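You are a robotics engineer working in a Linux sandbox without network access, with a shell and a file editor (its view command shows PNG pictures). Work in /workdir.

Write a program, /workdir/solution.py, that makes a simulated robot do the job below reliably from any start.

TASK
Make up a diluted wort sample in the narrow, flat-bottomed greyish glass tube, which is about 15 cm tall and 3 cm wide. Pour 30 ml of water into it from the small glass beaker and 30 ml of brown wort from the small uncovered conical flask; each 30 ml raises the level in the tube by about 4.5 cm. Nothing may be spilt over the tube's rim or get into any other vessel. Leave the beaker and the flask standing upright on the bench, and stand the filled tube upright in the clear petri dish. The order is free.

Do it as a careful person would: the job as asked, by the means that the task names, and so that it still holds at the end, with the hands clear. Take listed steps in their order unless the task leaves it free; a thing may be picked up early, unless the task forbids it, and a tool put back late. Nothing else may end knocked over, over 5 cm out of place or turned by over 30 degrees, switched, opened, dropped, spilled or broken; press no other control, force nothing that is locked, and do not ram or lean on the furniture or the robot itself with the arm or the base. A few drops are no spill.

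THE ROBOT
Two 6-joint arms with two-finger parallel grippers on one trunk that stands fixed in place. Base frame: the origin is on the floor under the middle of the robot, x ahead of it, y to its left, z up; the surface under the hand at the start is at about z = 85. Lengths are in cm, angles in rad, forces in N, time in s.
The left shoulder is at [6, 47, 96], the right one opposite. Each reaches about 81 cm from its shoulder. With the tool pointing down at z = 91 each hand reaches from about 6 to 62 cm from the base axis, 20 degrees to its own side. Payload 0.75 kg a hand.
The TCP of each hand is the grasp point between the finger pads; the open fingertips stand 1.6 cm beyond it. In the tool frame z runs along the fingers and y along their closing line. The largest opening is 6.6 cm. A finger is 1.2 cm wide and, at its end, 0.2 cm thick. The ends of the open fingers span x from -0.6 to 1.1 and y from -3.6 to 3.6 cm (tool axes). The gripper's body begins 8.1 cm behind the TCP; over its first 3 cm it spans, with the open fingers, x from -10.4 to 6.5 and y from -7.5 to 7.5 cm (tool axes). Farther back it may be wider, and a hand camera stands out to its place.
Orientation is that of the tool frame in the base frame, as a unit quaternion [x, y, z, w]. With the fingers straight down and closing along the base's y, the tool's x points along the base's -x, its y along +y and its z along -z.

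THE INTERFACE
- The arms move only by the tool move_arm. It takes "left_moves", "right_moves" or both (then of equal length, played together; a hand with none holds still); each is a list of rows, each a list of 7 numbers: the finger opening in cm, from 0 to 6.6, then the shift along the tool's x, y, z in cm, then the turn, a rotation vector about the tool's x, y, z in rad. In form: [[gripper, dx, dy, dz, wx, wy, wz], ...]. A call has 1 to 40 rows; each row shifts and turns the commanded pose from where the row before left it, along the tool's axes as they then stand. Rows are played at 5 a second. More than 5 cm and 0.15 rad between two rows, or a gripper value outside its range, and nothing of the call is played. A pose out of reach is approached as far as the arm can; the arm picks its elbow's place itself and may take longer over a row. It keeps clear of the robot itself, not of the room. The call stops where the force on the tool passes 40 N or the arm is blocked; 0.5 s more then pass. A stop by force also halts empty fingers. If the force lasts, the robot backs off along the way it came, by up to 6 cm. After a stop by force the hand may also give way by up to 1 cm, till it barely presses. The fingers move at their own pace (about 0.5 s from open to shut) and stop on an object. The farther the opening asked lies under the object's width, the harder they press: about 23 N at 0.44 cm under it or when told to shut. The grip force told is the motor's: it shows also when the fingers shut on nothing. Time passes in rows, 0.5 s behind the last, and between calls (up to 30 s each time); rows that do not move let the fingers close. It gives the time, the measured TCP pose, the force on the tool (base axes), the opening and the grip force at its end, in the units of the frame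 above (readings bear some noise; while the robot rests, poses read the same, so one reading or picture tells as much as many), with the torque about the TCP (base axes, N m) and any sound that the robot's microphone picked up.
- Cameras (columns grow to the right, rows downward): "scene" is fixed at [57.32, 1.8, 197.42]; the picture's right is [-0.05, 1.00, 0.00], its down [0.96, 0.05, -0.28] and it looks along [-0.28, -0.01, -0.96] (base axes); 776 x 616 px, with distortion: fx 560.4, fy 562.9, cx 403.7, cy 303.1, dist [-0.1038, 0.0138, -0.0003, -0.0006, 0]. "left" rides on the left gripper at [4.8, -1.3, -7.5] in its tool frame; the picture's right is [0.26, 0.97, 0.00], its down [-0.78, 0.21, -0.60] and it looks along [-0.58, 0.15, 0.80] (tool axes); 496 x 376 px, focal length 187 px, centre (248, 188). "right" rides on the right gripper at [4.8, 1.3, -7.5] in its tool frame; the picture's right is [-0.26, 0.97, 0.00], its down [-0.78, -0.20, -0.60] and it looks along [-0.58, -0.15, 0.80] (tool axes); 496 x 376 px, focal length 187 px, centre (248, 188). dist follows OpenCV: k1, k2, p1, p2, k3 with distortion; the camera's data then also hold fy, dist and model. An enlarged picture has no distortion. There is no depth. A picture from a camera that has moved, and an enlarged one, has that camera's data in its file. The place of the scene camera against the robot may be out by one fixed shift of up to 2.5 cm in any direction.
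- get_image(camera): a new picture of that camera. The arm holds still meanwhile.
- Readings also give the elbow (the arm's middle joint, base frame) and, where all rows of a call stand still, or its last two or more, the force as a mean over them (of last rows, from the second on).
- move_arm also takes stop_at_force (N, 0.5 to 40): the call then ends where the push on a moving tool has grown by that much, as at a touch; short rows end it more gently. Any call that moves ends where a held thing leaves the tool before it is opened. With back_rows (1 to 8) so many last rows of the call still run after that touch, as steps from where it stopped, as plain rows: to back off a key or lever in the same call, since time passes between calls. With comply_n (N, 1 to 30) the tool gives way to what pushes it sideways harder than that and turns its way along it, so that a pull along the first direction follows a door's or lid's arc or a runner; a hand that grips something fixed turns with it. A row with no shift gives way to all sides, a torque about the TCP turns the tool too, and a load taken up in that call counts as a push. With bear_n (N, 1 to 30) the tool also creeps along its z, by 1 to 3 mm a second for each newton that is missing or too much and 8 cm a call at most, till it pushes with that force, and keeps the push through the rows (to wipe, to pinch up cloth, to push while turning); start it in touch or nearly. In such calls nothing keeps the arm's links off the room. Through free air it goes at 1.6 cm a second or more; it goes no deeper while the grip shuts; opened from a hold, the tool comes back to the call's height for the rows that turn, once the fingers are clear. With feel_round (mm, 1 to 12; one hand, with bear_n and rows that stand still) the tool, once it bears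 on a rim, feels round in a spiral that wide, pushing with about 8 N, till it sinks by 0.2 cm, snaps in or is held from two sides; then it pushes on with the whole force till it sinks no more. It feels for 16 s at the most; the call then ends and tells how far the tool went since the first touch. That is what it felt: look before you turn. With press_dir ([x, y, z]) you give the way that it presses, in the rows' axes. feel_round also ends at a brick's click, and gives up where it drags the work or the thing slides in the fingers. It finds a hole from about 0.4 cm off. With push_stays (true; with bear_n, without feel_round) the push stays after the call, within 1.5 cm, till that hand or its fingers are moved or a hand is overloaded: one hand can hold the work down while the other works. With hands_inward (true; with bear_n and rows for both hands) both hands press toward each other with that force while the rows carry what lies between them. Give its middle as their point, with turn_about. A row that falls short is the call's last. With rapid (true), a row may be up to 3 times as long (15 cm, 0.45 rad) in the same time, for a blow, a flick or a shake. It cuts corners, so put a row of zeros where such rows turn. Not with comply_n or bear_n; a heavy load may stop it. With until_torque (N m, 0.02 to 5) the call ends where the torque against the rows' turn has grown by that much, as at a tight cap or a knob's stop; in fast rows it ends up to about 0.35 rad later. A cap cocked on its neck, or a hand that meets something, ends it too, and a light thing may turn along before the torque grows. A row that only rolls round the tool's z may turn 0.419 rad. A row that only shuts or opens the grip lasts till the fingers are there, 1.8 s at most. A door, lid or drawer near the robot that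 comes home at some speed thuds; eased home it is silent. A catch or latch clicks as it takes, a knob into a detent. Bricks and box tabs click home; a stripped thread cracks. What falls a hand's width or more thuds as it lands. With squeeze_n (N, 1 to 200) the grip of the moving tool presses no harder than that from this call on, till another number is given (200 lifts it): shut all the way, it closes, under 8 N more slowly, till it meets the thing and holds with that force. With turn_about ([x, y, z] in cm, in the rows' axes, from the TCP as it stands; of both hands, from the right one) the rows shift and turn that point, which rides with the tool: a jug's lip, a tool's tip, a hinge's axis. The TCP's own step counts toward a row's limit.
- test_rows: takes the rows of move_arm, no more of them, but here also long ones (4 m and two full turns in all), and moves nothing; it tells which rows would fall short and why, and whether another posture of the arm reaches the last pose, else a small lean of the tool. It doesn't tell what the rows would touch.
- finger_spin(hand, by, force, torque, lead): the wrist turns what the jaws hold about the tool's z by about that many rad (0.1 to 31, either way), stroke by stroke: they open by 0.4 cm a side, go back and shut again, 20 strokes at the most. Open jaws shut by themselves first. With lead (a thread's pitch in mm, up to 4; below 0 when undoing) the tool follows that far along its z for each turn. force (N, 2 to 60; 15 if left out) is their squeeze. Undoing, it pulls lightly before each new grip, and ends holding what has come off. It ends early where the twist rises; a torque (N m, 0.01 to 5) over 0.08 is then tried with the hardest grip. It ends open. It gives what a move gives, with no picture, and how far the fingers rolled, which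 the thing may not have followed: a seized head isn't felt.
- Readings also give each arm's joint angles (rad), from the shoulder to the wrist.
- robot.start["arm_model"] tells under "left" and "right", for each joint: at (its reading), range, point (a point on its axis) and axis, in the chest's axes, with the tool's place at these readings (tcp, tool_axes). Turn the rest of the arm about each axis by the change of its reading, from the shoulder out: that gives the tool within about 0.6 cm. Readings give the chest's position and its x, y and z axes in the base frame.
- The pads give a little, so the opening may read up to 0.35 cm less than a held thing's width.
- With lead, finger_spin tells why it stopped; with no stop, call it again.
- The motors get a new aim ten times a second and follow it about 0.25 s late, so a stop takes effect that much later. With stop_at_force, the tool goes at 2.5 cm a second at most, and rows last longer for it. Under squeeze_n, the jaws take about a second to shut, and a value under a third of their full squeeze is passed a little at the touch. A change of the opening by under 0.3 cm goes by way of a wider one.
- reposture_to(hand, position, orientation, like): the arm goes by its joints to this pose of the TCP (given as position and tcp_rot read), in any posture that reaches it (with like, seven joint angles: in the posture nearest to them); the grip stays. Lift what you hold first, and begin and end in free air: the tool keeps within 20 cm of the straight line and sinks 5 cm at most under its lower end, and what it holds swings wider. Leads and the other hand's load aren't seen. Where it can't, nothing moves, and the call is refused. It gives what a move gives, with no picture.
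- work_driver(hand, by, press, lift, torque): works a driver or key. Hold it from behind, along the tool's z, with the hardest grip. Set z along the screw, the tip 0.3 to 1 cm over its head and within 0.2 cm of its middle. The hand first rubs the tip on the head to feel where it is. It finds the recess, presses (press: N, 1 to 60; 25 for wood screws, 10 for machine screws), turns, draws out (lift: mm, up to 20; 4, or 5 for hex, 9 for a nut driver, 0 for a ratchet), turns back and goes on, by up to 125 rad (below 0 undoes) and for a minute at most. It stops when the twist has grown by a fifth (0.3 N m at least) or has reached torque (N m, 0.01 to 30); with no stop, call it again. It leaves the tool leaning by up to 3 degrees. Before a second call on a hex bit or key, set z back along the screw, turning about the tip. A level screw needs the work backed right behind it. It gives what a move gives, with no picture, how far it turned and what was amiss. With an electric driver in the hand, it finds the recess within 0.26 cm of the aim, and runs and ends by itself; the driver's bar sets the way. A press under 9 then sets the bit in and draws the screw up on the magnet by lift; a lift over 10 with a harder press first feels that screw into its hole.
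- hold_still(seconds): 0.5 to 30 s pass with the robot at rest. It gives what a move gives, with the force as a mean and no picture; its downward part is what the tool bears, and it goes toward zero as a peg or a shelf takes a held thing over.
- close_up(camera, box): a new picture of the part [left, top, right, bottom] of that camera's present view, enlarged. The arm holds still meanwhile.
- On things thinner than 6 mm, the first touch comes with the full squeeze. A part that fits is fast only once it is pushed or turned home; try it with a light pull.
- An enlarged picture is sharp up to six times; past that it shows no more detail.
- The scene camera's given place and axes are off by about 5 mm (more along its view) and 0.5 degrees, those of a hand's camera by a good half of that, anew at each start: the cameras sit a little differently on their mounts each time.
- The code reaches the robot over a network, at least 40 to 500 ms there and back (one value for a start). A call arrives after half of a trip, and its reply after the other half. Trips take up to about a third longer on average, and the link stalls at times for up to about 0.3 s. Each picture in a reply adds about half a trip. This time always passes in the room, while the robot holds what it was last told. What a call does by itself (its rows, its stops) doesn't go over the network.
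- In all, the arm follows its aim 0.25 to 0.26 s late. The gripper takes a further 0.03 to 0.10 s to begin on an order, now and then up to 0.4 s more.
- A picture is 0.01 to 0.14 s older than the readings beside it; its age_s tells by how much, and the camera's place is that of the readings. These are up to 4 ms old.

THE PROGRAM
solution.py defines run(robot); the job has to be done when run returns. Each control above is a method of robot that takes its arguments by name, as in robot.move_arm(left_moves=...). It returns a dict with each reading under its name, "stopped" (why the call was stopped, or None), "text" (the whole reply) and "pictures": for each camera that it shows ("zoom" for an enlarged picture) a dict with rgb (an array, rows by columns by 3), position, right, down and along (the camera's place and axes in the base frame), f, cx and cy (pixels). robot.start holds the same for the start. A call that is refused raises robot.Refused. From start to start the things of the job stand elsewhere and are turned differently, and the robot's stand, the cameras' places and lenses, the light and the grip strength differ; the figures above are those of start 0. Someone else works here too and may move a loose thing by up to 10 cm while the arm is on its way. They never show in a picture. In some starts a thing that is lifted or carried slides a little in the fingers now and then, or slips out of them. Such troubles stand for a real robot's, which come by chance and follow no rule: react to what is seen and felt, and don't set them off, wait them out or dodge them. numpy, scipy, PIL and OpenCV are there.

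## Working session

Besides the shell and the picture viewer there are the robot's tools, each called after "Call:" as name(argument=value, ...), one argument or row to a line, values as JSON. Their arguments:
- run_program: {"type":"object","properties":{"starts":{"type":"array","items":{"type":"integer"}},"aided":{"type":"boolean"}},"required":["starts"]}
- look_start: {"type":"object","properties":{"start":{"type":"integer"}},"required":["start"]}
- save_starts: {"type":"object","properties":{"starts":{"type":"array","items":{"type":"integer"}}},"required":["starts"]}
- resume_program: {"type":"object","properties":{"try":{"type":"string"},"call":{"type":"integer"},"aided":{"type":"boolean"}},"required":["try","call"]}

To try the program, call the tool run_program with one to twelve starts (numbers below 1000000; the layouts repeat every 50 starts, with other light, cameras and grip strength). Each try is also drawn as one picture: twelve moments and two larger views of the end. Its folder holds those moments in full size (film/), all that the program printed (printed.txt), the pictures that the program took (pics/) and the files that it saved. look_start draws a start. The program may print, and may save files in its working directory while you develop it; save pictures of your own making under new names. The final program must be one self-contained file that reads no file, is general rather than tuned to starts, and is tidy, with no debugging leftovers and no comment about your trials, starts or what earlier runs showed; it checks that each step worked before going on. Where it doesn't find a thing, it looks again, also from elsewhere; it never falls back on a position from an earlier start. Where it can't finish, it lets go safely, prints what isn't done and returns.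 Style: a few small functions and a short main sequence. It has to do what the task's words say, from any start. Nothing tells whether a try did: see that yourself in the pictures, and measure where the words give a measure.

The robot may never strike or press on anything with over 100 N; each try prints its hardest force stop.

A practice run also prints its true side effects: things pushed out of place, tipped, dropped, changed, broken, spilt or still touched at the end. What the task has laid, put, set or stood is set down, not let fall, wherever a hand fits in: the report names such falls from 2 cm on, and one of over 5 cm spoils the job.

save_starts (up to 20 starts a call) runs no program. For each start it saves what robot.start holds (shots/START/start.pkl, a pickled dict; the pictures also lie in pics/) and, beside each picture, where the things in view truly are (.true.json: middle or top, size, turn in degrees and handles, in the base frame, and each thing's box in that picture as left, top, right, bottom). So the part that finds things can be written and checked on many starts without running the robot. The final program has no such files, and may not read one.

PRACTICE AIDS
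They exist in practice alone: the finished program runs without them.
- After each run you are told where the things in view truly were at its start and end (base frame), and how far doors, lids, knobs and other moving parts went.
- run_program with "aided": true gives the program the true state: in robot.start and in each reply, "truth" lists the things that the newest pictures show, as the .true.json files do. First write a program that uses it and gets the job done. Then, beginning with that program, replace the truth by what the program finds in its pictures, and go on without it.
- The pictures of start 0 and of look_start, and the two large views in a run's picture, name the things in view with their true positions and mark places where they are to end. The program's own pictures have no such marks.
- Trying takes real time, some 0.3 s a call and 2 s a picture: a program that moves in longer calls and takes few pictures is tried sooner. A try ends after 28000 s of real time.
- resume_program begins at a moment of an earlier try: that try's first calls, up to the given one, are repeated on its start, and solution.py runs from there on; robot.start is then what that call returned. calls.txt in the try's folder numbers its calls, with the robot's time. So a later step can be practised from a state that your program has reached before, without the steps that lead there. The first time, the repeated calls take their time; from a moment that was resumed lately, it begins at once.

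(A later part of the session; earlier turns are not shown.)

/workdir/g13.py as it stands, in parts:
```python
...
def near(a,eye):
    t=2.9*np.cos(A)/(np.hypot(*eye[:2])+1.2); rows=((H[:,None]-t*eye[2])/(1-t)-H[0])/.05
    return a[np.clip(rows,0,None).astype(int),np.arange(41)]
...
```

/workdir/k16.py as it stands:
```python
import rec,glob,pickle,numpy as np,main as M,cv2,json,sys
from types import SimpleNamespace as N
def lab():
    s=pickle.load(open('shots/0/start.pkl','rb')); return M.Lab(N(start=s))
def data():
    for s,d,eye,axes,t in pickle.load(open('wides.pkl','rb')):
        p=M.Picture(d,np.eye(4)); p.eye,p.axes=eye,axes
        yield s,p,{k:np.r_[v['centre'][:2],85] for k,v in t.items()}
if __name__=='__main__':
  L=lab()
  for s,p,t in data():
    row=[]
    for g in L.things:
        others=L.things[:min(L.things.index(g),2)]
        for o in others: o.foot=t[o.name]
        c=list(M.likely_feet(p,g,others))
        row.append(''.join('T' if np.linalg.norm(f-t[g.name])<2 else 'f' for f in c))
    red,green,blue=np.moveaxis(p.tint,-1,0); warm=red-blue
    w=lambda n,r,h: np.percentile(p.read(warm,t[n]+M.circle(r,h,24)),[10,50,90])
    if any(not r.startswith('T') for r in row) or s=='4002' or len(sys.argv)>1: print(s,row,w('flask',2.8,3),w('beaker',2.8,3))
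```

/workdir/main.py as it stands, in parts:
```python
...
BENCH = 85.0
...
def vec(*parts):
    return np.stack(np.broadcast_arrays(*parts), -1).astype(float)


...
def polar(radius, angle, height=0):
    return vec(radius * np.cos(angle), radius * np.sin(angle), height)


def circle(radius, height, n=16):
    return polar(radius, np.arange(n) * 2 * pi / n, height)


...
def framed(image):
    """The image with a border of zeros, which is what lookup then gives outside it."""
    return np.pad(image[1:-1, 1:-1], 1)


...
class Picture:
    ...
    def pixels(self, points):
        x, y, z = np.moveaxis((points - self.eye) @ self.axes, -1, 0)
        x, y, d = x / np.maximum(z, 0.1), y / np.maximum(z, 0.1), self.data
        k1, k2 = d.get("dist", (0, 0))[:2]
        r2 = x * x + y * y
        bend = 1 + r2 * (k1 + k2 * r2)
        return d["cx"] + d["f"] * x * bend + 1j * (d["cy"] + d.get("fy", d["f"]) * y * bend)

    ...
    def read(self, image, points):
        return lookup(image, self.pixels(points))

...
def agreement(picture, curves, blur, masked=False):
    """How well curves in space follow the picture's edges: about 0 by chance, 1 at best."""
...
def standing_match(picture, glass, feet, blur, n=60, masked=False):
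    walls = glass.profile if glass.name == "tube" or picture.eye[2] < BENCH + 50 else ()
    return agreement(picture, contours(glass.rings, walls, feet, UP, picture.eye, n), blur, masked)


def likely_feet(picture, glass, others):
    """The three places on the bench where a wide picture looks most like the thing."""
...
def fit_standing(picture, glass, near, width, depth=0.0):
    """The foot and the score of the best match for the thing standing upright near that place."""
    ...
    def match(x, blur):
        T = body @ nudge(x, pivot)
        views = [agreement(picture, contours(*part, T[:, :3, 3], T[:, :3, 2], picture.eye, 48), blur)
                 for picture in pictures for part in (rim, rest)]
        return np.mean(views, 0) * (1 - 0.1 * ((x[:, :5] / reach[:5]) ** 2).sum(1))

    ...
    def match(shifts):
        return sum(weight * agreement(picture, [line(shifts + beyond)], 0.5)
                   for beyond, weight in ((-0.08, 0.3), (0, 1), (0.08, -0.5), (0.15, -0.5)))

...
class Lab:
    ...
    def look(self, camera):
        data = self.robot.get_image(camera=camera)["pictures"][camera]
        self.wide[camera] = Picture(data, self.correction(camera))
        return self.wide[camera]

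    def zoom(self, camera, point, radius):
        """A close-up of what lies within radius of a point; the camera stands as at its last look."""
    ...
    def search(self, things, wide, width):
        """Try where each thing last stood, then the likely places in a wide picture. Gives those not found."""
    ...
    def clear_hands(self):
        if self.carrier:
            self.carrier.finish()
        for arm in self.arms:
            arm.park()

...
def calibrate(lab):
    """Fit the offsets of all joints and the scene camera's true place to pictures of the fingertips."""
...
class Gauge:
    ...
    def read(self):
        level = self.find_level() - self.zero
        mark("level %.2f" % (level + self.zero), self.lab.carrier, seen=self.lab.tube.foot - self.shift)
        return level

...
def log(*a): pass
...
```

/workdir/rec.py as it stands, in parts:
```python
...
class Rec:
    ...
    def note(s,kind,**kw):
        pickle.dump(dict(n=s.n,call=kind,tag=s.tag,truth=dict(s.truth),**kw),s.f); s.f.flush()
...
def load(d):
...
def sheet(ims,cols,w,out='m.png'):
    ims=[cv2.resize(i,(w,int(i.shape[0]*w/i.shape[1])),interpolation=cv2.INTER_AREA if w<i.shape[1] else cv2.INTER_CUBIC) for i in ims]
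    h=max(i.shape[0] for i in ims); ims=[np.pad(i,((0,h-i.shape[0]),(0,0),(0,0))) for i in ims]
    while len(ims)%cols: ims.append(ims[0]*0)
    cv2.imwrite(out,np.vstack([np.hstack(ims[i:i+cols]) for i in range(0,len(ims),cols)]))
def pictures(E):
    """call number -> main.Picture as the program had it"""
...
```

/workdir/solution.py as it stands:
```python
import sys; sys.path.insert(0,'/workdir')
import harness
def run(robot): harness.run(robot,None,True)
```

```bash
cd /workdir && cat > k17.py <<'E'
import rec,numpy as np,main as M,cv2,k16
E=rec.load('runs/043_start4002'); P=rec.pictures(E); L=k16.lab(); ims=[]
for e in E:
    if e['call']=='get_image' and e['kw']['camera']=='scene' and e['n']<120:
        p=P[e['n']](); print(e['n'],[f[:2] for f in M.likely_feet(p,L.flask,[])])
        im=p.rgb[...,::-1].copy(); im[p.bench>0,1]=255; ims.append(im[:,80:560])
rec.sheet(ims,4,440)
E
python3 k17.py
```

```text
3 [array([49.3, 40.5]), array([37.9,  3.6]), array([47.5, 52.2])]
45 [array([38.2,  3.3]), array([49. , 40.2]), array([47.2, 51.6])]
67 [array([38.2,  3.3]), array([49. , 40.2]), array([47.2, 51.9])]
72 [array([38.2,  3.3]), array([49. , 40.2]), array([47.2, 51.9])]
117 [array([37.6,  3.6]), array([49. , 40.8]), array([47.2, 52.5])]
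```

View /workdir/m.png

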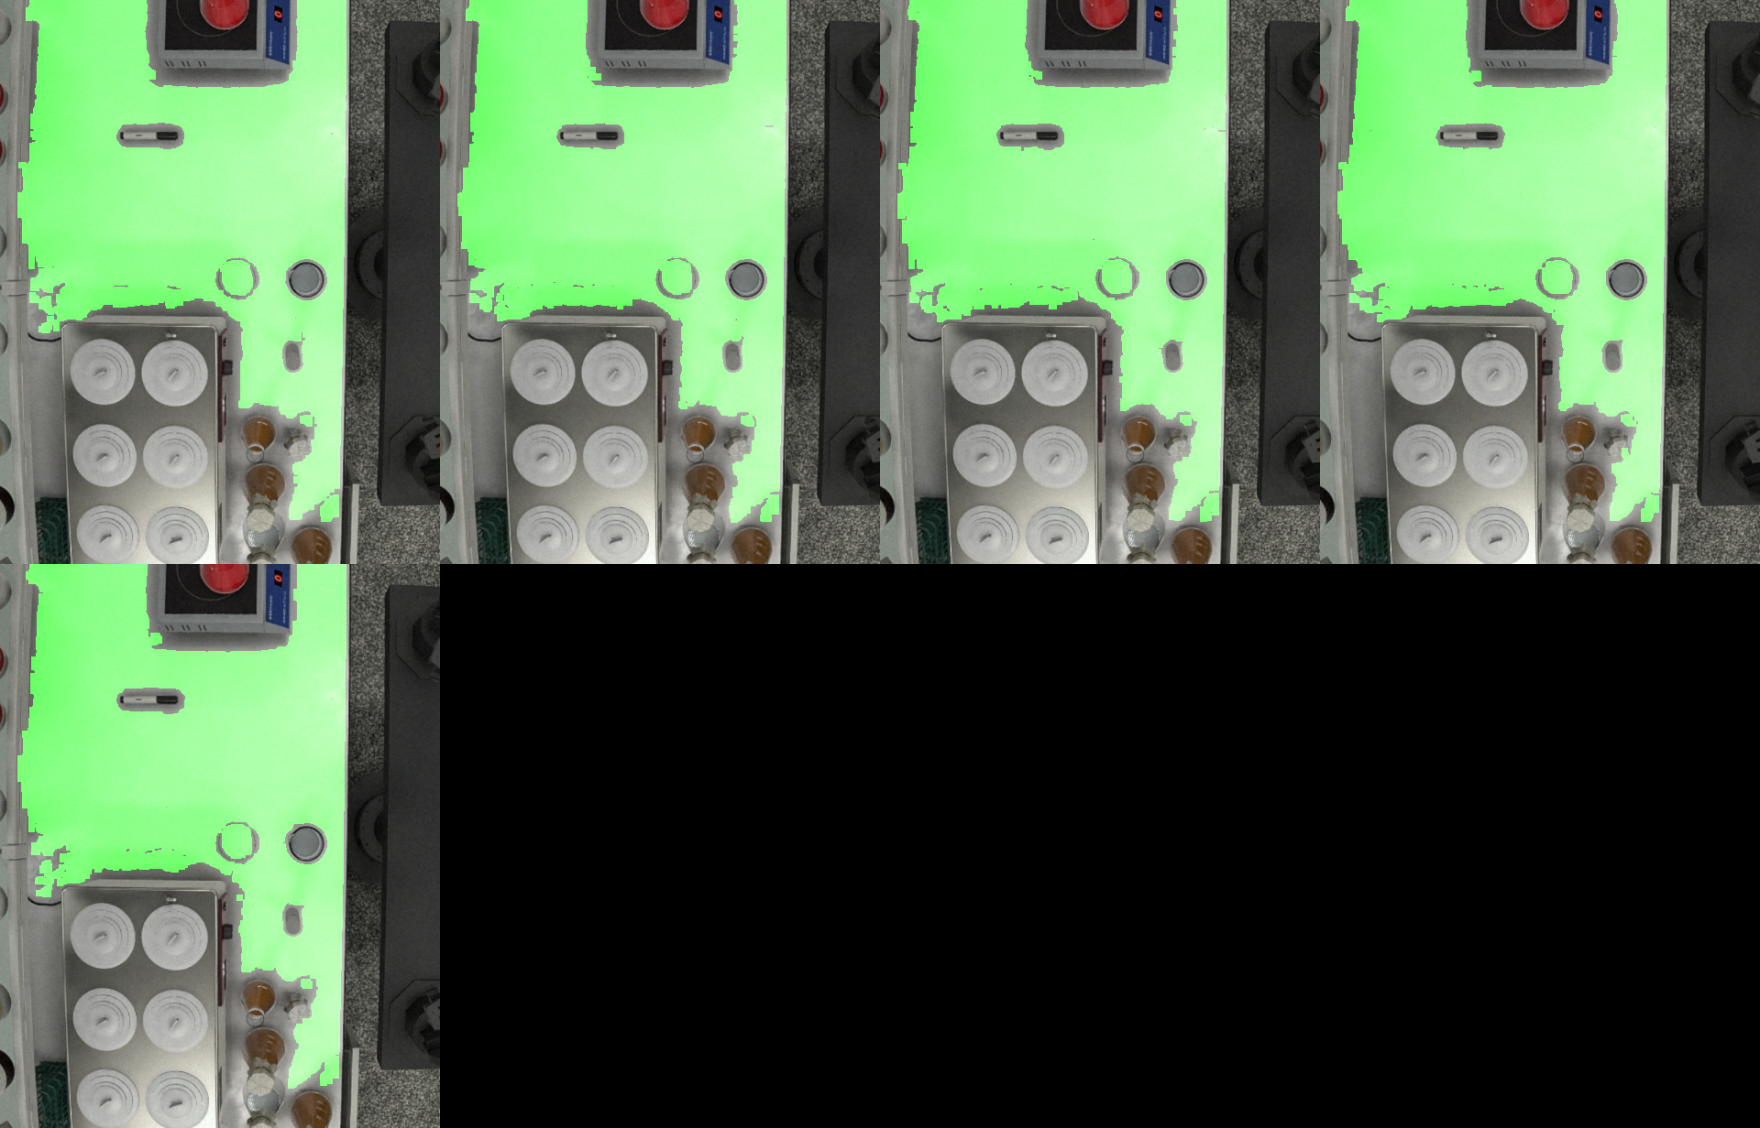

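```bash
cd /workdir && cat > k15.py <<'E'
"""collect the first calibrated survey pictures of all runs"""
import rec,glob,pickle,numpy as np,main as M,re
out=[];seen=set()
for d in sorted(glob.glob('runs/0[1-9]*'),reverse=True):
    s=d.split('start')[-1]
    if s in seen: continue
    try: E=rec.load(d); P=rec.pictures(E); n=int(re.search(r'#(\d+) t=\d+ survey',open(d+'/log.txt').read())[1])
    except Exception: continue
    c=[e for e in E if e['call']=='get_image' and e['kw']['camera']=='scene' and e['n']<=n and e['n'] in P and len(e['truth'])==4]
    if c:
        e=c[-1]; p=P[e['n']](); out.append((s,dict(p.data),p.eye,p.axes,e['truth'])); seen.add(s)
pickle.dump(out,open('wides.pkl','wb')); print(len(out))
E
python3 k15.py; cat > k18.py <<'E'
import k16,numpy as np,main as M,rec,cv2
R={k:[] for k in('flask','beaker','dish','tube')};ims=[]
for s,p,t in k16.data():
    red,green,blue=np.moveaxis(p.tint,-1,0); warm=red-blue; brown=(warm>0.3)&(green-blue>0.12)
    for k in R: R[k].append([p.read(m,t[k]+M.circle(r,h,12)).mean() for m,r,h in ((brown,2.8,3),(brown,2,2),(brown,1.2,2),(warm>0.15,2,2),(warm>0.15,1.2,2),(warm>0.3,1.2,2))])
    z=p.pixels(t['flask']+(0,0,5)); ims.append((R['flask'][-1][1],cv2.getRectSubPix(p.rgb[...,::-1].copy(),(70,70),(z.real,z.imag))))
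for k in R: print(k); print(np.percentile(R[k],[0,5,50,100],axis=0))
rec.sheet([i for _,i in sorted(ims,key=lambda a:a[0])[:16]],8,160)
E
python3 k18.py
```

```text
82
flask
[[0.17 0.17 0.   0.25 0.   0.  ]
 [0.42 0.58 0.67 0.75 0.83 0.67]
 [0.67 0.92 0.83 1.   1.   0.83]
 [1.   1.   1.   1.   1.   1.  ]]
beaker
[[0. 0. 0. 0. 0. 0.]
 [0. 0. 0. 0. 0. 0.]
 [0. 0. 0. 0. 0. 0.]
 [0. 0. 0. 0. 0. 0.]]
dish
[[0. 0. 0. 0. 0. 0.]
 [0. 0. 0. 0. 0. 0.]
 [0. 0. 0. 0. 0. 0.]
 [0. 0. 0. 0. 0. 0.]]
tube
[[0. 0. 0. 0. 0. 0.]
 [0. 0. 0. 0. 0. 0.]
 [0. 0. 0. 0. 0. 0.]
 [0. 0. 0. 0. 0. 0.]]
```

View /workdir/m.png

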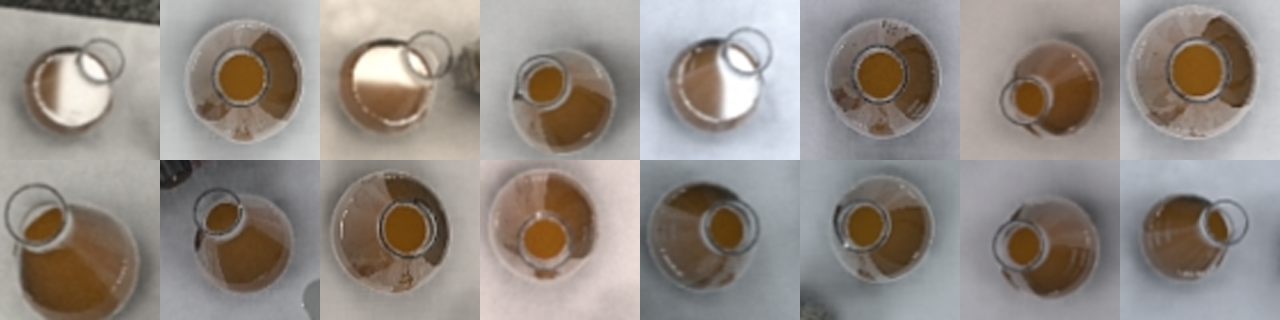

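```bash
cd /workdir && cat > k19.py <<'E'
"""candidate terms for every thing, for tuning the ranking"""
import k16,numpy as np,main as M,cv2,pickle,sys
from main import *
def terms(picture,glass):
    feet = vec(*np.mgrid[22:82:0.3, -60:80:0.3], BENCH).reshape(-1, 3)
    near_bench = cv2.dilate(picture.bench, np.ones((71, 71)))
    feet = feet[picture.read(framed(near_bench), feet) > 0]
    m=standing_match(picture, glass, feet, 1.0, 24); k=m>0.2; feet=feet[k]; m=m[k]
    def share(mask, radius, height):
        return picture.read(mask, feet[:, None] + circle(radius, height, 12)).mean(1)
    red, green, blue = np.moveaxis(picture.tint, -1, 0)
    warm = red - blue; brown=(warm > 0.3) & (green - blue > 0.12)
    if glass.name == "flask":
        colour = share(brown, 2.8, 3) - share(warm > 0.3, 5.2, 2)
    elif glass.name == "beaker":
        colour = share((warm < -0.04) & (warm > -0.3) & (green > -0.7), 1.8, 2.5)
    elif glass.name == "tube":
        colour = share((warm > -0.1) & (green < -0.1) & (green > -0.9), 1.0, 7)
    else:
        colour = share((abs(warm) < 0.1) & (green > -0.35), 3.2, 0)
    free = np.minimum(share(picture.bench, glass.radius + 2.5, glass.height / 2), 0.6)
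    return np.c_[feet[:,:2],m,colour,free,share(brown,2.8,3),share(brown,3.0,1),share(brown,2,1)].astype(np.float32)
if __name__=='__main__':
    L=k16.lab(); i=int(sys.argv[1])
    pickle.dump([(s,t,{g.name:terms(p,g) for g in L.things}) for j,(s,p,t) in enumerate(k16.data()) if j%2==i],open(f'terms{i}.pkl','wb'))
E
(python3 k19.py 0 & python3 k19.py 1; wait); cat > k20.py <<'E'
import pickle,numpy as np,rec
D=pickle.load(open('terms0.pkl','rb'))+pickle.load(open('terms1.pkl','rb'))
def margins(name,f,excl):
    out=[]
    for s,t,T in D:
        a=T[name]; sc=f(a); d={k:np.linalg.norm(a[:,:2]-v[:2],axis=1) for k,v in t.items()}
        false=d[name]>3
        for k in excl: false&=d[k]>6
        i=np.where(false,sc,-9).argmax(); tr=sc[d[name]<1.5].max()
        out.append((round(float(tr-sc[i]),2),s,round(float(tr),2),next((k for k in d if d[k][i]<4),a[i,:2].round().tolist())))
    print(name,excl,'median',np.median([o[0] for o in out]),'least true',min(o[2] for o in out)); print('   ',sorted(out,key=lambda o:o[0])[:6])
base=lambda a:a[:,2]+.5*(a[:,3]+a[:,4])
margins('flask',base,[]); margins('flask',base,['beaker'])
margins('flask',lambda a:base(a)-.4*(a[:,6]<.1),[])
margins('flask',lambda a:base(a)-.4*(a[:,6]<.1),['beaker'])
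margins('beaker',base,[]); margins('beaker',base,['flask']); margins('beaker',lambda a:base(a)-.4*(a[:,6]>.1),[])
margins('dish',base,['flask','beaker']); margins('tube',base,['flask','beaker'])
print(sorted(round(float(T['flask'][np.where(np.linalg.norm(T['flask'][:,:2]-t['flask'][:2],axis=1)<1.5,base(T['flask']),0).argmax(),6]),2) for s,t,T in D)[:10])
E
python3 k20.py
```

```text
flask [] median 0.405 least true 0.91
    [(-0.03, '4002', 0.91, 'beaker'), (0.02, '3131', 0.97, [48.0, 50.0]), (0.05, '162', 0.98, [47.0, 51.0]), (0.09, '4034', 1.03, 'beaker'), (0.1, '30', 1.06, 'beaker'), (0.12, '3489', 1.15, [47.0, 51.0])]
flask ['beaker'] median 0.46 least true 0.91
    [(0.02, '3131', 0.97, [48.0, 50.0]), (0.05, '162', 0.98, [47.0, 51.0]), (0.1, '4002', 0.91, [47.0, 52.0]), (0.12, '3489', 1.15, [47.0, 51.0]), (0.14, '4034', 1.03, [50.0, 57.0]), (0.15, '2002', 1.12, [46.0, 51.0])]
flask [] median 0.48 least true 0.84
    [(-0.11, '3131', 0.84, [48.0, 50.0]), (0.05, '162', 0.98, [47.0, 51.0]), (0.1, '4002', 0.91, [47.0, 52.0]), (0.12, '3489', 1.15, [47.0, 51.0]), (0.14, '4034', 1.03, [50.0, 57.0]), (0.15, '2002', 1.12, [46.0, 51.0])]
flask ['beaker'] median 0.48 least true 0.84
    [(-0.11, '3131', 0.84, [48.0, 50.0]), (0.05, '162', 0.98, [47.0, 51.0]), (0.1, '4002', 0.91, [47.0, 52.0]), (0.12, '3489', 1.15, [47.0, 51.0]), (0.14, '4034', 1.03, [50.0, 57.0]), (0.15, '2002', 1.12, [46.0, 51.0])]
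beaker [] median 0.56 least true 1.02
    [(0.11, '21', 1.02, 'flask'), (0.17, '1314', 1.03, 'flask'), (0.23, '1478', 1.19, 'flask'), (0.24, '4036', 1.11, 'flask'), (0.29, '14', 1.21, 'flask'), (0.32, '4003', 1.25, 'flask')]
beaker ['flask'] median 0.685 least true 1.02
    [(0.14, '21', 1.02, [54.0, -13.0]), (0.3, '1314', 1.03, [57.0, -13.0]), (0.37, '1478', 1.19, 'dish'), (0.38, '3080', 1.1, [53.0, -8.0]), (0.39, '4036', 1.11, 'dish'), (0.41, '1426', 1.35, 'dish')]
beaker [] median 0.675 least true 1.02
    [(0.14, '21', 1.02, [54.0, -13.0]), (0.3, '1314', 1.03, [57.0, -13.0]), (0.37, '1478', 1.19, 'dish'), (0.38, '3080', 1.1, [53.0, -8.0]), (0.39, '4036', 1.11, 'dish'), (0.41, '1426', 1.35, 'dish')]
dish ['flask', 'beaker'] median 0.37 least true 1.14
    [(0.06, '34', 1.25, 'tube'), (0.12, '32', 1.14, [40.0, 42.0]), (0.12, '4002', 1.14, 'tube'), (0.14, '3131', 1.2, [41.0, 42.0]), (0.16, '2475', 1.17, [41.0, 41.0]), (0.18, '162', 1.25, 'tube')]
tube ['flask', 'beaker'] median 0.41 least true 1.11
    [(0.06, '268', 1.11, [68.0, 13.0]), (0.07, '24', 1.17, [68.0, 8.0]), (0.16, '581', 1.3, [42.0, 40.0]), (0.18, '3387', 1.18, [72.0, 8.0]), (0.19, '2218', 1.19, [80.0, 13.0]), (0.24, '59', 1.26, [55.0, 27.0])]
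[0.0, 0.17, 0.25, 0.42, 0.42, 0.42, 0.42, 0.42, 0.42, 0.5]
```

```bash
cd /workdir && cat > cand_solution.py <<'E'
import sys; sys.path.insert(0,'/workdir')
import importlib, harness, numpy as np, os
importlib.reload(harness)
def job(r):
    import main as M, k19
    lab=M.Lab(r); lab.clear_hands(); M.calibrate(lab); wide=lab.look('scene')
    for g in lab.things:
        a=k19.terms(wide,g); sc=a[:,2]+.5*(a[:,3]+a[:,4])
        for _ in range(5):
            i=sc.argmax(); near=np.r_[a[i,:2],85.]; s=sc[i]; sc[np.linalg.norm(a[:,:2]-near[:2],axis=1)<3]=0
            p=lab.zoom('scene',near+M.UP*g.height/2,10)
            r.note('cand',glass=g.name,near=near,wide=s,terms=a[i])
def run(robot): harness.run(robot,job,True)
E
sed -i "s#open('shots/0#open('/workdir/shots/0#" k16.py; cp cand_solution.py solution.py
```

```text
(no output)
```

Call:
run_program(
  starts=[4002,3131,162,4034,3489,21,1314,32,268,24],
  aided=true,
)

```text
start 4002: the program ran to its end; ended at 24 s after 23 calls; force stops 0; side effects: none; picture: runs/045_start4002/film.png
truly, at the start (base frame, cm): small beaker middle [37.9, 3.0, 89.8], turned 160.0 degrees; comparison tube middle [40.7, 20.2, 92.5], turned -129.0 degrees; culture bench top [55.0, -30.0, 85.0], turned -180.0 degrees; small wort flask middle [48.6, 40.3, 92.1], turned -89.0 degrees; petri dish middle [53.9, 3.2, 85.7], turned -132.0 degrees; thin glass rod middle [56.9, -55.8, 109.2], turned 180.0 degrees; indicator flask middle [56.4, -56.0, 104.5], turned 180.0 degrees; hot plate dial middle [44.4, -63.5, 93.1], turned to 0.0 degrees (shut 0.0, open 270.0); hot plate middle [56.7, -57.5, 90.0], turned 180.0 degrees; bath power button middle [55.4, 16.7, 95.2], slid to -0.0 (shut 0.0, open 0.2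); bath temperature dial middle [54.7, 22.4, 94.9], turned to 0.0 degrees (shut 0.0, open 300.0); bath lid middle [64.8, 21.9, 104.4], turned -132.0 degrees; bath ring middle [64.8, 21.9, 103.2], turned -180.0 degrees; paper cover middle [39.3, 42.3, 89.3], turned 180.0 degrees
truly, at the end (base frame, cm): small beaker middle [37.9, 3.0, 89.8], turned 160.0 degrees; comparison tube middle [40.7, 20.2, 92.5], turned -129.0 degrees; culture bench top [55.0, -30.0, 85.0], turned -180.0 degrees; small wort flask middle [48.6, 40.3, 92.1], turned -89.0 degrees; petri dish middle [53.9, 3.2, 85.7], turned -132.0 degrees; paper cover middle [39.3, 42.3, 89.3], turned 180.0 degrees
truly, parts that move: hot plate dial turns from 0 (shut) to 270 (open) degrees: 0 at the start, 0 to 0 on the way, 0 at the end; bath power button slides from 0 (shut) to 2 (open) mm: -0 at the start, -0 to -0 on the way, -0 at the end; bath temperature dial turns from 0 (shut) to 300 (open) degrees: 0 at the start, 0 to 0 on the way, 0 at the end

start 3131: the program ran to its end; ended at 14 s after 23 calls; force stops 0; side effects: none; picture: runs/045_start3131/film.png
truly, at the start (base frame, cm): small beaker middle [37.4, 2.6, 89.8], turned 20.0 degrees; comparison tube middle [51.7, 20.5, 92.5], turned -153.0 degrees; culture bench top [55.0, -30.0, 85.0], turned -180.0 degrees; small wort flask middle [35.6, 29.2, 92.1], turned -67.0 degrees; petri dish middle [64.3, -3.5, 85.7], turned 44.0 degrees; paper cover middle [47.2, 53.0, 101.0], turned -177.0 degrees; paper cover middle [35.5, 69.6, 101.3], turned -177.0 degrees; paper cover middle [39.3, 42.3, 89.3], turned 180.0 degrees; paper cover middle [47.1, 64.5, 100.9], turned -155.0 degrees; thin glass rod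 middle [56.9, -55.8, 109.2], turned 180.0 degrees; large wort flask middle [47.2, 53.0, 93.8], turned -177.0 degrees; indicator flask middle [56.4, -56.0, 104.5], turned 180.0 degrees; hot plate dial middle [44.4, -63.5, 93.1], turned to 0.0 degrees (shut 0.0, open 270.0); large wort flask middle [35.5, 69.6, 93.8], turned -177.0 degrees; large water flask middle [47.1, 64.5, 93.8], turned -155.0 degrees; bath lid middle [64.8, 39.5, 104.4], turned -126.0 degrees
truly, at the end (base frame, cm): small beaker middle [37.4, 2.6, 89.8], turned 20.0 degrees; comparison tube middle [51.7, 20.5, 92.5], turned -153.0 degrees; culture bench top [55.0, -30.0, 85.0], turned -180.0 degrees; small wort flask middle [35.6, 29.2, 92.1], turned -67.0 degrees; petri dish middle [64.3, -3.5, 85.7], turned 44.0 degrees; paper cover middle [39.3, 42.3, 89.3], turned 180.0 degrees
truly, parts that move: hot plate dial turns from 0 (shut) to 270 (open) degrees: 0 at the start, 0 to 0 on the way, 0 at the end

start 162: the program ran to its end; ended at 14 s after 23 calls; force stops 0; side effects: none; picture: runs/045_start162/film.png
truly, at the start (base frame, cm): small beaker middle [35.5, -3.6, 89.8], turned 9.0 degrees; comparison tube middle [50.0, 18.0, 92.5], turned -96.0 degrees; culture bench top [55.0, -30.0, 85.0], turned -180.0 degrees; small wort flask middle [41.8, 32.6, 92.1], turned 71.0 degrees; petri dish middle [58.3, -3.6, 85.7], turned 49.0 degrees; paper cover middle [47.2, 53.0, 101.0], turned -177.0 degrees; paper cover middle [35.5, 69.6, 101.3], turned -177.0 degrees; paper cover middle [39.3, 42.3, 89.3], turned 180.0 degrees; paper cover middle [47.1, 64.5, 100.9], turned -155.0 degrees; thin glass rod middle [56.9, -55.8, 109.2], turned 180.0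 degrees; large wort flask middle [47.2, 53.0, 93.8], turned -177.0 degrees; indicator flask middle [56.4, -56.0, 104.5], turned 180.0 degrees; hot plate dial middle [44.4, -63.5, 93.1], turned to 0.0 degrees (shut 0.0, open 270.0); large wort flask middle [35.5, 69.6, 93.8], turned -177.0 degrees; large water flask middle [47.1, 64.5, 93.8], turned -155.0 degrees; bath lid middle [64.8, 39.5, 104.4], turned -126.0 degrees
truly, at the end (base frame, cm): small beaker middle [35.5, -3.6, 89.8], turned 9.0 degrees; comparison tube middle [50.0, 18.0, 92.5], turned -96.0 degrees; culture bench top [55.0, -30.0, 85.0], turned -180.0 degrees; small wort flask middle [41.8, 32.6, 92.1], turned 71.0 degrees; petri dish middle [58.3, -3.6, 85.7], turned 49.0 degrees; paper cover middle [39.3, 42.3, 89.3], turned 180.0 degrees
truly, parts that move: hot plate dial turns from 0 (shut) to 270 (open) degrees: 0 at the start, 0 to 0 on the way, 0 at the end

start 4034: the program ran to its end; ended at 18 s after 23 calls; force stops 0; side effects: none; picture: runs/045_start4034/film.png
truly, at the start (base frame, cm): small beaker middle [38.2, 4.2, 89.8], turned 69.0 degrees; comparison tube middle [39.9, 14.1, 92.5], turned 148.0 degrees; culture bench top [60.0, -25.0, 85.0], turned -180.0 degrees; small wort flask middle [53.9, 43.3, 92.1], turned -170.0 degrees; petri dish middle [69.6, 9.3, 85.7], turned 18.0 degrees; hot plate dial middle [49.4, -58.5, 93.1], turned to 0.0 degrees (shut 0.0, open 270.0); thin glass rod middle [61.9, -50.8, 109.2], turned 180.0 degrees; indicator flask middle [61.4, -51.0, 104.5], turned 180.0 degrees; hot plate middle [61.7, -52.5, 90.0], turned 180.0 degrees; bath power button middle [60.4, 21.7, 95.2], slid to -0.0 (shut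 0.0, open 0.2); bath temperature dial middle [59.7, 27.4, 94.9], turned to 0.0 degrees (shut 0.0, open 300.0)
truly, at the end (base frame, cm): small beaker middle [38.2, 4.2, 89.8], turned 69.0 degrees; comparison tube middle [39.9, 14.1, 92.5], turned 148.0 degrees; culture bench top [60.0, -25.0, 85.0], turned -180.0 degrees; small wort flask middle [53.9, 43.3, 92.1], turned -170.0 degrees; petri dish middle [69.6, 9.3, 85.7], turned 18.0 degrees
truly, parts that move: hot plate dial turns from 0 (shut) to 270 (open) degrees: 0 at the start, 0 to 0 on the way, 0 at the end; bath power button slides from 0 (shut) to 2 (open) mm: -0 at the start, -0 to -0 on the way, -0 at the end; bath temperature dial turns from 0 (shut) to 300 (open) degrees: 0 at the start, 0 to 0 on the way, 0 at the end

start 3489: the program ran to its end; ended at 27 s after 23 calls; force stops 0; side effects: none; picture: runs/045_start3489/film.png
truly, at the start (base frame, cm): small beaker middle [37.6, -3.9, 89.8], turned 75.0 degrees; comparison tube middle [43.3, 13.2, 92.5], turned -45.0 degrees; culture bench top [55.0, -30.0, 85.0], turned -180.0 degrees; small wort flask middle [37.4, 26.7, 92.1], turned -161.0 degrees; petri dish middle [58.3, -15.7, 85.7], turned 116.0 degrees; paper cover middle [47.2, 53.0, 101.0], turned -177.0 degrees; paper cover middle [35.5, 69.6, 101.3], turned -177.0 degrees; paper cover middle [39.3, 42.3, 89.3], turned 180.0 degrees; paper cover middle [47.1, 64.5, 100.9], turned -155.0 degrees; thin glass rod middle [56.9, -55.8, 109.2], turned 180.0 degrees; large wort flask middle [47.2, 53.0, 93.8], turned -177.0 degrees; indicator flask middle [56.4, -56.0, 104.5], turned 180.0 degrees; hot plate dial middle [44.4, -63.5, 93.1], turned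 to 0.0 degrees (shut 0.0, open 270.0); large wort flask middle [35.5, 69.6, 93.8], turned -177.0 degrees; large water flask middle [47.1, 64.5, 93.8], turned -155.0 degrees; bath lid middle [64.8, 39.5, 104.4], turned -126.0 degrees
truly, at the end (base frame, cm): small beaker middle [37.6, -3.9, 89.8], turned 75.0 degrees; comparison tube middle [43.3, 13.2, 92.5], turned -45.0 degrees; culture bench top [55.0, -30.0, 85.0], turned -180.0 degrees; small wort flask middle [37.4, 26.7, 92.1], turned -161.0 degrees; petri dish middle [58.3, -15.7, 85.7], turned 116.0 degrees; paper cover middle [39.3, 42.3, 89.3], turned 180.0 degrees
truly, parts that move: hot plate dial turns from 0 (shut) to 270 (open) degrees: 0 at the start, 0 to 0 on the way, 0 at the end

start 21: the program ran to its end; ended at 15 s after 23 calls; force stops 0; side effects: none; picture: runs/045_start21/film.png
truly, at the start (base frame, cm): small beaker middle [37.3, -3.0, 89.8], turned -73.0 degrees; comparison tube middle [33.8, 8.9, 92.5], turned 142.0 degrees; culture bench top [55.0, -30.0, 85.0], turned 180.0 degrees; small wort flask middle [42.5, 23.0, 92.1], turned -55.0 degrees; petri dish middle [58.0, -16.5, 85.7], turned -124.0 degrees; paper cover middle [47.2, 53.0, 101.0], turned -177.0 degrees; paper cover middle [35.5, 69.6, 101.3], turned -177.0 degrees; paper cover middle [39.3, 42.3, 89.3], turned 180.0 degrees; paper cover middle [47.1, 64.5, 100.9], turned -156.0 degrees; large wort flask middle [47.2, 53.0, 93.8], turned -177.0 degrees; large wort flask middle [35.5, 69.6, 93.8], turned -177.0 degrees; large water flask middle [47.1, 64.5, 93.8], turned -156.0 degrees; bath lid middle [64.8, 39.5, 104.4], turned -126.0 degrees; bath ring middle [64.8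, 39.5, 103.2], turned 180.0 degrees; paper cover middle [47.4, 77.5, 100.9], turned -157.0 degrees; bath lid middle [64.8, 57.1, 104.4], turned -160.0 degrees
truly, at the end (base frame, cm): small beaker middle [37.3, -3.0, 89.8], turned -73.0 degrees; comparison tube middle [33.8, 8.9, 92.5], turned 142.0 degrees; culture bench top [55.0, -30.0, 85.0], turned 180.0 degrees; small wort flask middle [42.5, 23.0, 92.1], turned -55.0 degrees; petri dish middle [58.0, -16.5, 85.7], turned -124.0 degrees; paper cover middle [39.3, 42.3, 89.3], turned 180.0 degrees

start 1314: the program ran to its end; ended at 13 s after 23 calls; force stops 0; side effects: none; picture: runs/045_start1314/film.png
truly, at the start (base frame, cm): small beaker middle [54.9, 0.6, 89.8], turned 63.0 degrees; comparison tube middle [34.8, 17.5, 92.5], turned -138.0 degrees; culture bench top [55.0, -30.0, 85.0], turned -180.0 degrees; small wort flask middle [37.7, 32.6, 92.1], turned -26.0 degrees; petri dish middle [59.6, -17.3, 85.7], turned 21.0 degrees; paper cover middle [47.2, 53.0, 101.0], turned -177.0 degrees; paper cover middle [35.5, 69.6, 101.3], turned -177.0 degrees; paper cover middle [39.3, 42.3, 89.3], turned 180.0 degrees; paper cover middle [47.1, 64.5, 100.9], turned -155.0 degrees; thin glass rod middle [56.9, -55.8, 109.2], turned 180.0 degrees; large wort flask middle [47.2, 53.0, 93.8], turned -177.0 degrees; indicator flask middle [56.4, -56.0, 104.5], turned 180.0 degrees; hot plate dial middle [44.4, -63.5, 93.1], turned to 0.0 degrees (shut 0.0, open 270.0); large wort flask middle [35.5, 69.6, 93.8], turned -177.0 degrees; large water flask middle [47.1, 64.5, 93.8], turned -155.0 degrees; bath lid middle [64.8, 39.5, 104.4], turned -126.0 degrees
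truly, at the end (base frame, cm): small beaker middle [54.9, 0.6, 89.8], turned 63.0 degrees; comparison tube middle [34.8, 17.5, 92.5], turned -138.0 degrees; culture bench top [55.0, -30.0, 85.0], turned -180.0 degrees; small wort flask middle [37.7, 32.6, 92.1], turned -26.0 degrees; petri dish middle [59.6, -17.3, 85.7], turned 21.0 degrees; paper cover middle [39.3, 42.3, 89.3], turned 180.0 degrees
truly, parts that move: hot plate dial turns from 0 (shut) to 270 (open) degrees: 0 at the start, 0 to 0 on the way, 0 at the end

start 32: the program ran to its end; ended at 15 s after 23 calls; force stops 0; side effects: none; picture: runs/045_start32/film.png
truly, at the start (base frame, cm): small beaker middle [42.4, -10.1, 89.8], turned 105.0 degrees; comparison tube middle [44.8, 15.6, 92.5], turned 164.0 degrees; culture bench top [55.0, -30.0, 85.0], turned -180.0 degrees; small wort flask middle [48.0, 34.3, 92.1], turned 89.0 degrees; petri dish middle [61.7, 5.1, 85.7], turned 106.0 degrees; paper cover middle [47.2, 53.0, 101.0], turned -177.0 degrees; paper cover middle [35.5, 69.6, 101.3], turned -177.0 degrees; paper cover middle [39.3, 42.3, 89.3], turned 180.0 degrees; paper cover middle [47.1, 64.5, 100.9], turned -155.0 degrees; thin glass rod middle [56.9, -55.8, 109.2], turned 180.0 degrees; large wort flask middle [47.2, 53.0, 93.8], turned -177.0 degrees; indicator flask middle [56.4, -56.0, 104.5], turned 180.0 degrees; hot plate dial middle [44.4, -63.5, 93.1], turned to 0.0 degrees (shut 0.0, open 270.0); large wort flask middle [35.5, 69.6, 93.8], turned -177.0 degrees; large water flask middle [47.1, 64.5, 93.8], turned -155.0 degrees; bath lid middle [64.8, 39.5, 104.4], turned -126.0 degrees
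truly, at the end (base frame, cm): small beaker middle [42.4, -10.1, 89.8], turned 105.0 degrees; comparison tube middle [44.8, 15.6, 92.5], turned 164.0 degrees; culture bench top [55.0, -30.0, 85.0], turned -180.0 degrees; small wort flask middle [48.0, 34.3, 92.1], turned 89.0 degrees; petri dish middle [61.7, 5.1, 85.7], turned 106.0 degrees; paper cover middle [39.3, 42.3, 89.3], turned 180.0 degrees
truly, parts that move: hot plate dial turns from 0 (shut) to 270 (open) degrees: 0 at the start, 0 to 0 on the way, 0 at the end

start 268: the program ran to its end; ended at 18 s after 23 calls; force stops 0; side effects: none; picture: runs/045_start268/film.png
truly, at the start (base frame, cm): small beaker middle [35.1, -4.1, 89.8], turned -114.0 degrees; comparison tube middle [52.2, 18.0, 92.5], turned -70.0 degrees; culture bench top [55.0, -30.0, 85.0], turned -180.0 degrees; small wort flask middle [47.1, 31.1, 92.1], turned -130.0 degrees; petri dish middle [48.0, -9.8, 85.7], turned 114.0 degrees; paper cover middle [47.2, 53.0, 101.0], turned -177.0 degrees; paper cover middle [35.5, 69.6, 101.3], turned -177.0 degrees; paper cover middle [39.3, 42.3, 89.3], turned 180.0 degrees; paper cover middle [47.1, 64.5, 100.9], turned -155.0 degrees; thin glass rod middle [56.9, -55.8, 109.2], turned 180.0 degrees; large wort flask middle [47.2, 53.0, 93.8], turned -177.0 degrees; indicator flask middle [56.4, -56.0, 104.5], turned 180.0 degrees; hot plate dial middle [44.4, -63.5, 93.1], turned to 0.0 degrees (shut 0.0, open 270.0); large wort flask middle [35.5, 69.6, 93.8], turned -177.0 degrees; large water flask middle [47.1, 64.5, 93.8], turned -155.0 degrees; bath lid middle [64.8, 39.5, 104.4], turned -126.0 degrees
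truly, at the end (base frame, cm): small beaker middle [35.1, -4.1, 89.8], turned -114.0 degrees; comparison tube middle [52.2, 18.0, 92.5], turned -70.0 degrees; culture bench top [55.0, -30.0, 85.0], turned -180.0 degrees; small wort flask middle [47.1, 31.1, 92.1], turned -130.0 degrees; petri dish middle [48.0, -9.8, 85.7], turned 114.0 degrees; paper cover middle [39.3, 42.3, 89.3], turned 180.0 degrees
truly, parts that move: hot plate dial turns from 0 (shut) to 270 (open) degrees: 0 at the start, 0 to 0 on the way, 0 at the end

start 24: the program ran to its end; ended at 13 s after 23 calls; force stops 0; side effects: none; picture: runs/045_start24/film.png
truly, at the start (base frame, cm): small beaker middle [39.7, -16.3, 89.8], turned -38.0 degrees; comparison tube middle [51.5, 11.4, 92.5], turned 109.0 degrees; culture bench top [55.0, -35.0, 85.0], turned 180.0 degrees; small wort flask middle [42.2, 14.4, 92.1], turned 91.0 degrees; petri dish middle [55.1, -14.6, 85.7], turned -7.0 degrees; paper cover middle [47.2, 48.0, 101.0], turned -177.0 degrees; paper cover middle [35.5, 64.6, 101.3], turned -177.0 degrees; paper cover middle [47.1, 59.5, 100.9], turned -156.0 degrees; paper cover middle [39.3, 37.3, 89.3], turned 180.0 degrees; large wort flask middle [47.2, 48.0, 93.8], turned -177.0 degrees; large wort flask middle [35.5, 64.6, 93.8], turned -177.0 degrees; large water flask middle [47.1, 59.5, 93.8], turned -156.0 degrees; paper cover middle [47.4, 72.5, 100.9], turned -157.0 degrees; bath lid middle [64.8, 52.1, 104.4], turned -160.0 degrees; bath ring middle [64.8, 52.1, 103.2], turned 180.0 degrees; bath lid middle [64.8, 34.5, 104.4], turned -126.0 degrees
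truly, at the end (base frame, cm): small beaker middle [39.7, -16.3, 89.8], turned -38.0 degrees; comparison tube middle [51.5, 11.4, 92.5], turned 109.0 degrees; culture bench top [55.0, -35.0, 85.0], turned 180.0 degrees; small wort flask middle [42.2, 14.4, 92.1], turned 91.0 degrees; petri dish middle [55.1, -14.6, 85.7], turned -7.0 degrees; paper cover middle [39.3, 37.3, 89.3], turned 180.0 degrees; paper cover middle [47.2, 48.0, 101.0], turned -177.0 degrees
```

```bash
cd /workdir && cat > k21.py <<'E'
import rec,glob,numpy as np,main as M,k16
from main import *
L=k16.lab()
for d in sorted(glob.glob('runs/044*')):
    E=rec.load(d); P=rec.pictures(E); last=None; print('\n'+d,end='')
    for e in E:
        if e['call']!='cand': continue
        g=getattr(L,e['glass']); p=P[e['n']](); foot,score=fit_standing(p,g,e['near'],5)
        halves = np.arange(8)[:, None] * pi / 4 + np.linspace(0, pi, 31)
        ar = agreement(p, [foot + polar(r, halves, h) for r, h in g.rings], 2.0).min()
        rim= agreement(p,[foot+circle(*g.rings[-1],60)],2.0)
        who=next((k for k,v in e['truth'].items() if norm(foot[:2]-v['centre'][:2])<(1.5 if k==g.name else 4.5)),'')
        if g is not last: print('\n  ',g.name,end=': '); last=g
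        ok=score>.37 and ar>.12 and norm(foot-e['near'])<3
        if ok or who==g.name or score>.3: print(('T' if who==g.name else who or str(foot[:2].round().astype(int)))+('*' if ok else ''),'%.2f %.2f %.2f %.2f |'%(e['wide'],score,ar,rim),end=' ')
E
python3 k21.py | sed 's/ 0\./ ./g'
```

```text
(no output)
```

```bash
cd /workdir && sed -i 's/runs\/044/runs\/045/' k21.py && python3 k21.py | sed 's/ 0\./ ./g'; for g in flask beaker dish tube; do grep -h -B4 " survey" runs/03[478]*/log.txt runs/043*/log.txt | grep "fit $g" | awk '{print $NF}' | sort -n | awk -v g=$g '{a[NR]=$1} END {print g, a[1], a[int(NR*.03)], a[int(NR*.1)], a[int(NR*.5)], a[NR]}'; done
```

```text
runs/045_start1314
   flask: T* 1.19 .70 .61 .88 | T .69 .69 .61 .88 | beaker* .66 .50 .43 -0.00 | dish .65 .34 .11 -0.00 | 
   beaker: T* 1.03 .66 .46 .76 | flask* .86 .44 .39 .61 | [ 56 -13]* .73 .43 .15 .51 | 
   dish: T* 1.38 .86 .84 .85 | beaker 1.21 .40 .07 .42 | flask* .97 .57 .42 .56 | 
   tube: T* 1.35 .57 .50 .59 | flask .93 .37 .41 .76 | 
runs/045_start162
   flask: T* 1.03 .69 .60 .83 | beaker* .59 .58 .43 -0.08 | 
   beaker: T* 1.34 .73 .61 .78 | flask* .88 .52 .39 .61 | T* .66 .74 .62 .78 | 
   dish: beaker* 1.53 .39 .15 .41 | T* 1.24 .75 .65 .75 | flask* 1.12 .56 .41 .57 | beaker 1.07 .40 .15 .41 | 
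   tube: T* 1.40 .61 .54 .67 | T .91 .61 .53 .67 | 
runs/045_start21
   flask: T* 1.42 .70 .58 .89 | dish* .75 .40 .23 .00 | beaker* .75 .54 .52 .07 | 
   beaker: T* .96 .74 .63 .84 | flask* .91 .46 .26 .45 | [ 54 -12]* .87 .50 .24 .57 | [42 52] .72 .35 .09 .39 | 
   dish: T* 1.53 .88 .86 .88 | beaker 1.41 .35 .03 .37 | beaker 1.07 .35 .03 .37 | flask* 1.05 .61 .52 .61 | 
   tube: T* 1.48 .63 .47 .60 | T 1.09 .65 .48 .61 | [69 13] .93 .34 .00 .20 | 
runs/045_start24
   flask: T* 1.08 .70 .61 .88 | beaker* .72 .48 .41 -0.11 | dish* .69 .38 .19 -0.09 | beaker* .52 .48 .41 -0.09 | 
   beaker: T* 1.43 .77 .75 .76 | flask* .91 .42 .26 .61 | dish* .81 .40 .19 .53 | 
   dish: beaker 1.53 .39 .03 .39 | T* 1.50 .85 .83 .84 | beaker 1.01 .40 .04 .40 | 
   tube: T* 1.17 .53 .44 .54 | flask* 1.14 .43 .41 .77 | [72  8] 1.10 .40 -0.02 .09 | [76  8] 1.02 .41 -0.03 .08 | [62  8] 1.01 .46 -0.01 .09 | 
runs/045_start268
   flask: T* 1.14 .70 .60 .87 | beaker* .75 .51 .40 -0.04 | T .68 .70 .61 .87 | dish .63 .35 .13 -0.07 | 
   beaker: T* 1.42 .80 .75 .78 | flask* .85 .39 .27 .62 | dish .71 .34 .08 .38 | 
   dish: beaker* 1.39 .42 .16 .40 | T* 1.38 .83 .79 .82 | 
   tube: T* 1.14 .49 .40 .58 | [63 13] 1.05 .42 -0.02 .09 | [63 13] 1.04 .48 -0.01 .10 | [26 46] 1.03 .39 .05 .04 | 
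runs/045_start3131
   flask: T* .97 .66 .62 .82 | beaker* .73 .51 .45 -0.03 | 
   beaker: T* 1.39 .79 .70 .78 | flask* .97 .44 .27 .58 | dish .55 .32 .14 .49 | 
   dish: beaker 1.49 .40 .07 .42 | T* 1.20 .72 .65 .72 | flask* 1.18 .55 .49 .54 | beaker 1.02 .40 .08 .42 | 
   tube: T* 1.31 .56 .46 .64 | 
runs/045_start32
   flask: T* 1.18 .65 .53 .85 | beaker* .72 .50 .43 .01 | T* .70 .65 .55 .87 | 
   beaker: T* 1.41 .77 .70 .76 | flask* .73 .40 .19 .41 | 
   dish: beaker 1.49 .38 .09 .37 | T* 1.14 .61 .58 .59 | beaker 1.03 .37 .09 .36 | 
   tube: T* 1.40 .59 .54 .62 | 
runs/045_start3489
   flask: T* 1.15 .70 .60 .90 | dish* .72 .41 .31 .08 | beaker* .69 .50 .43 -0.08 | 
   beaker: T* 1.29 .77 .68 .78 | flask* .91 .46 .30 .63 | dish* .75 .41 .32 .56 | [49 48] .58 .53 -0.01 .30 | 
   dish: beaker 1.45 .38 .05 .37 | T* 1.42 .82 .77 .83 | flask* 1.12 .57 .51 .56 | beaker 1.06 .38 .08 .38 | 
   tube: T* 1.40 .61 .52 .67 | 
runs/045_start4002
   flask: beaker* .95 .47 .35 .16 | T* .92 .55 .40 .72 | [37 68] .61 .35 -0.02 -0.01 | 
   beaker: T* 1.62 .70 .62 .62 | flask* .70 .40 .21 .38 | T .50 .40 .35 .33 | 
   dish: beaker* 1.60 .38 .13 .38 | T* 1.12 .67 .62 .66 | 
   tube: T* 1.36 .51 .42 .57 | 
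runs/045_start4034
   flask: T* 1.03 .62 .47 .86 | beaker* .93 .49 .36 .20 | [53 57] .89 .31 .07 .06 | [40 73] .78 .32 -0.00 -0.03 | dish .60 .32 .17 -0.09 | 
   beaker: T* 1.61 .74 .66 .64 | flask .69 .37 .18 .52 | dish .67 .34 .12 .45 | 
   dish: beaker* 1.42 .40 .14 .38 | T* 1.29 .79 .75 .79 | 
   tube: T* 1.39 .63 .59 .65 | [31 51] 1.01 .36 -0.03 .06 | [31 51] .98 .36 -0.01 .06 | [76 20] .97 .33 -0.03 .12 | flask 0.48 0.48 0.61 0.71 0.82
beaker 0.4 0.41 0.68 0.76 0.84
dish 0.67 0.69 0.72 0.83 0.9
tube 0.31 0.4 0.46 0.58 0.79
```

```bash
cd /workdir && cat > k22.py <<'E'
import rec,glob,numpy as np,main as M,k16,re
from main import *
L=k16.lab(); R={g.name:[] for g in L.things}
halves = np.arange(8)[:, None] * pi / 4 + np.linspace(0, pi, 31)
for d in sorted(glob.glob('runs/03[478]*')+glob.glob('runs/043*')):
    if '4002' in d: continue
    E=rec.load(d); P=rec.pictures(E); lines=open(d+'/log.txt').read().split('\n')
    S=[i for i,l in enumerate(lines) if ' survey' in l]
    for i in S:
        for l in lines[i-4:i]:
            m=re.match(r'#(\d+) t=\d+ fit (\w+) \[(.*)\] (.*)',l)
            if not m or (m[2]!='tube' and i!=S[-1]): continue
            g=getattr(L,m[2]); foot=np.array(m[3].split(),float); p=P[int(m[1])](); r,h=g.rings[-1]
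            R[g.name].append((agreement(p,[foot+polar(r,halves,h)],2.).min(),agreement(p, [foot + polar(r, halves, h) for r, h in g.rings], 2.0).min(),float(m[4])))
for k in R: print(k,len(R[k])); print(np.percentile(R[k],[0,3,10,50],axis=0).T)
for d in sorted(glob.glob('runs/045*')):
    E=rec.load(d); P=rec.pictures(E)
    for e in E:
        if e['call']=='cand' and e['glass'] in('flask','tube'):
            g=getattr(L,e['glass']); p=P[e['n']](); foot,score=fit_standing(p,g,e['near'],5); r,h=g.rings[-1]
            if norm(foot[:2]-e['truth'][g.name]['centre'][:2])>1.5 and score>.29: print(g.name[0],'%.2f'%agreement(p,[foot+polar(r,halves,h)],2.).min(),end='; ')
E
python3 k22.py
```

```text
flask 39
[[0.71 0.71 0.74 0.82]
 [0.45 0.46 0.52 0.66]
 [0.6  0.62 0.65 0.73]]
beaker 39
[[0.52 0.53 0.58 0.65]
 [0.43 0.5  0.56 0.68]
 [0.62 0.68 0.69 0.76]]
dish 39
[[0.5  0.52 0.55 0.66]
 [0.5  0.52 0.55 0.66]
 [0.67 0.68 0.71 0.76]]
tube 220
[[0.23 0.27 0.35 0.52]
 [0.12 0.19 0.26 0.42]
 [0.31 0.41 0.46 0.59]]
f -0.01; f -0.01; t 0.73; f -0.11; f -0.06; f -0.01; f -0.00; t 0.49; t -0.04; f -0.19; f -0.16; f -0.18; t 0.76; t -0.02; t -0.05; t -0.01; f -0.13; f -0.13; t -0.03; t -0.02; t -0.01; f -0.09; f -0.08; f -0.01; f -0.12; f -0.02; f -0.02; f 0.01; f 0.00; f -0.10; f -0.15; t -0.04; t -0.01; t 0.01; 
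```

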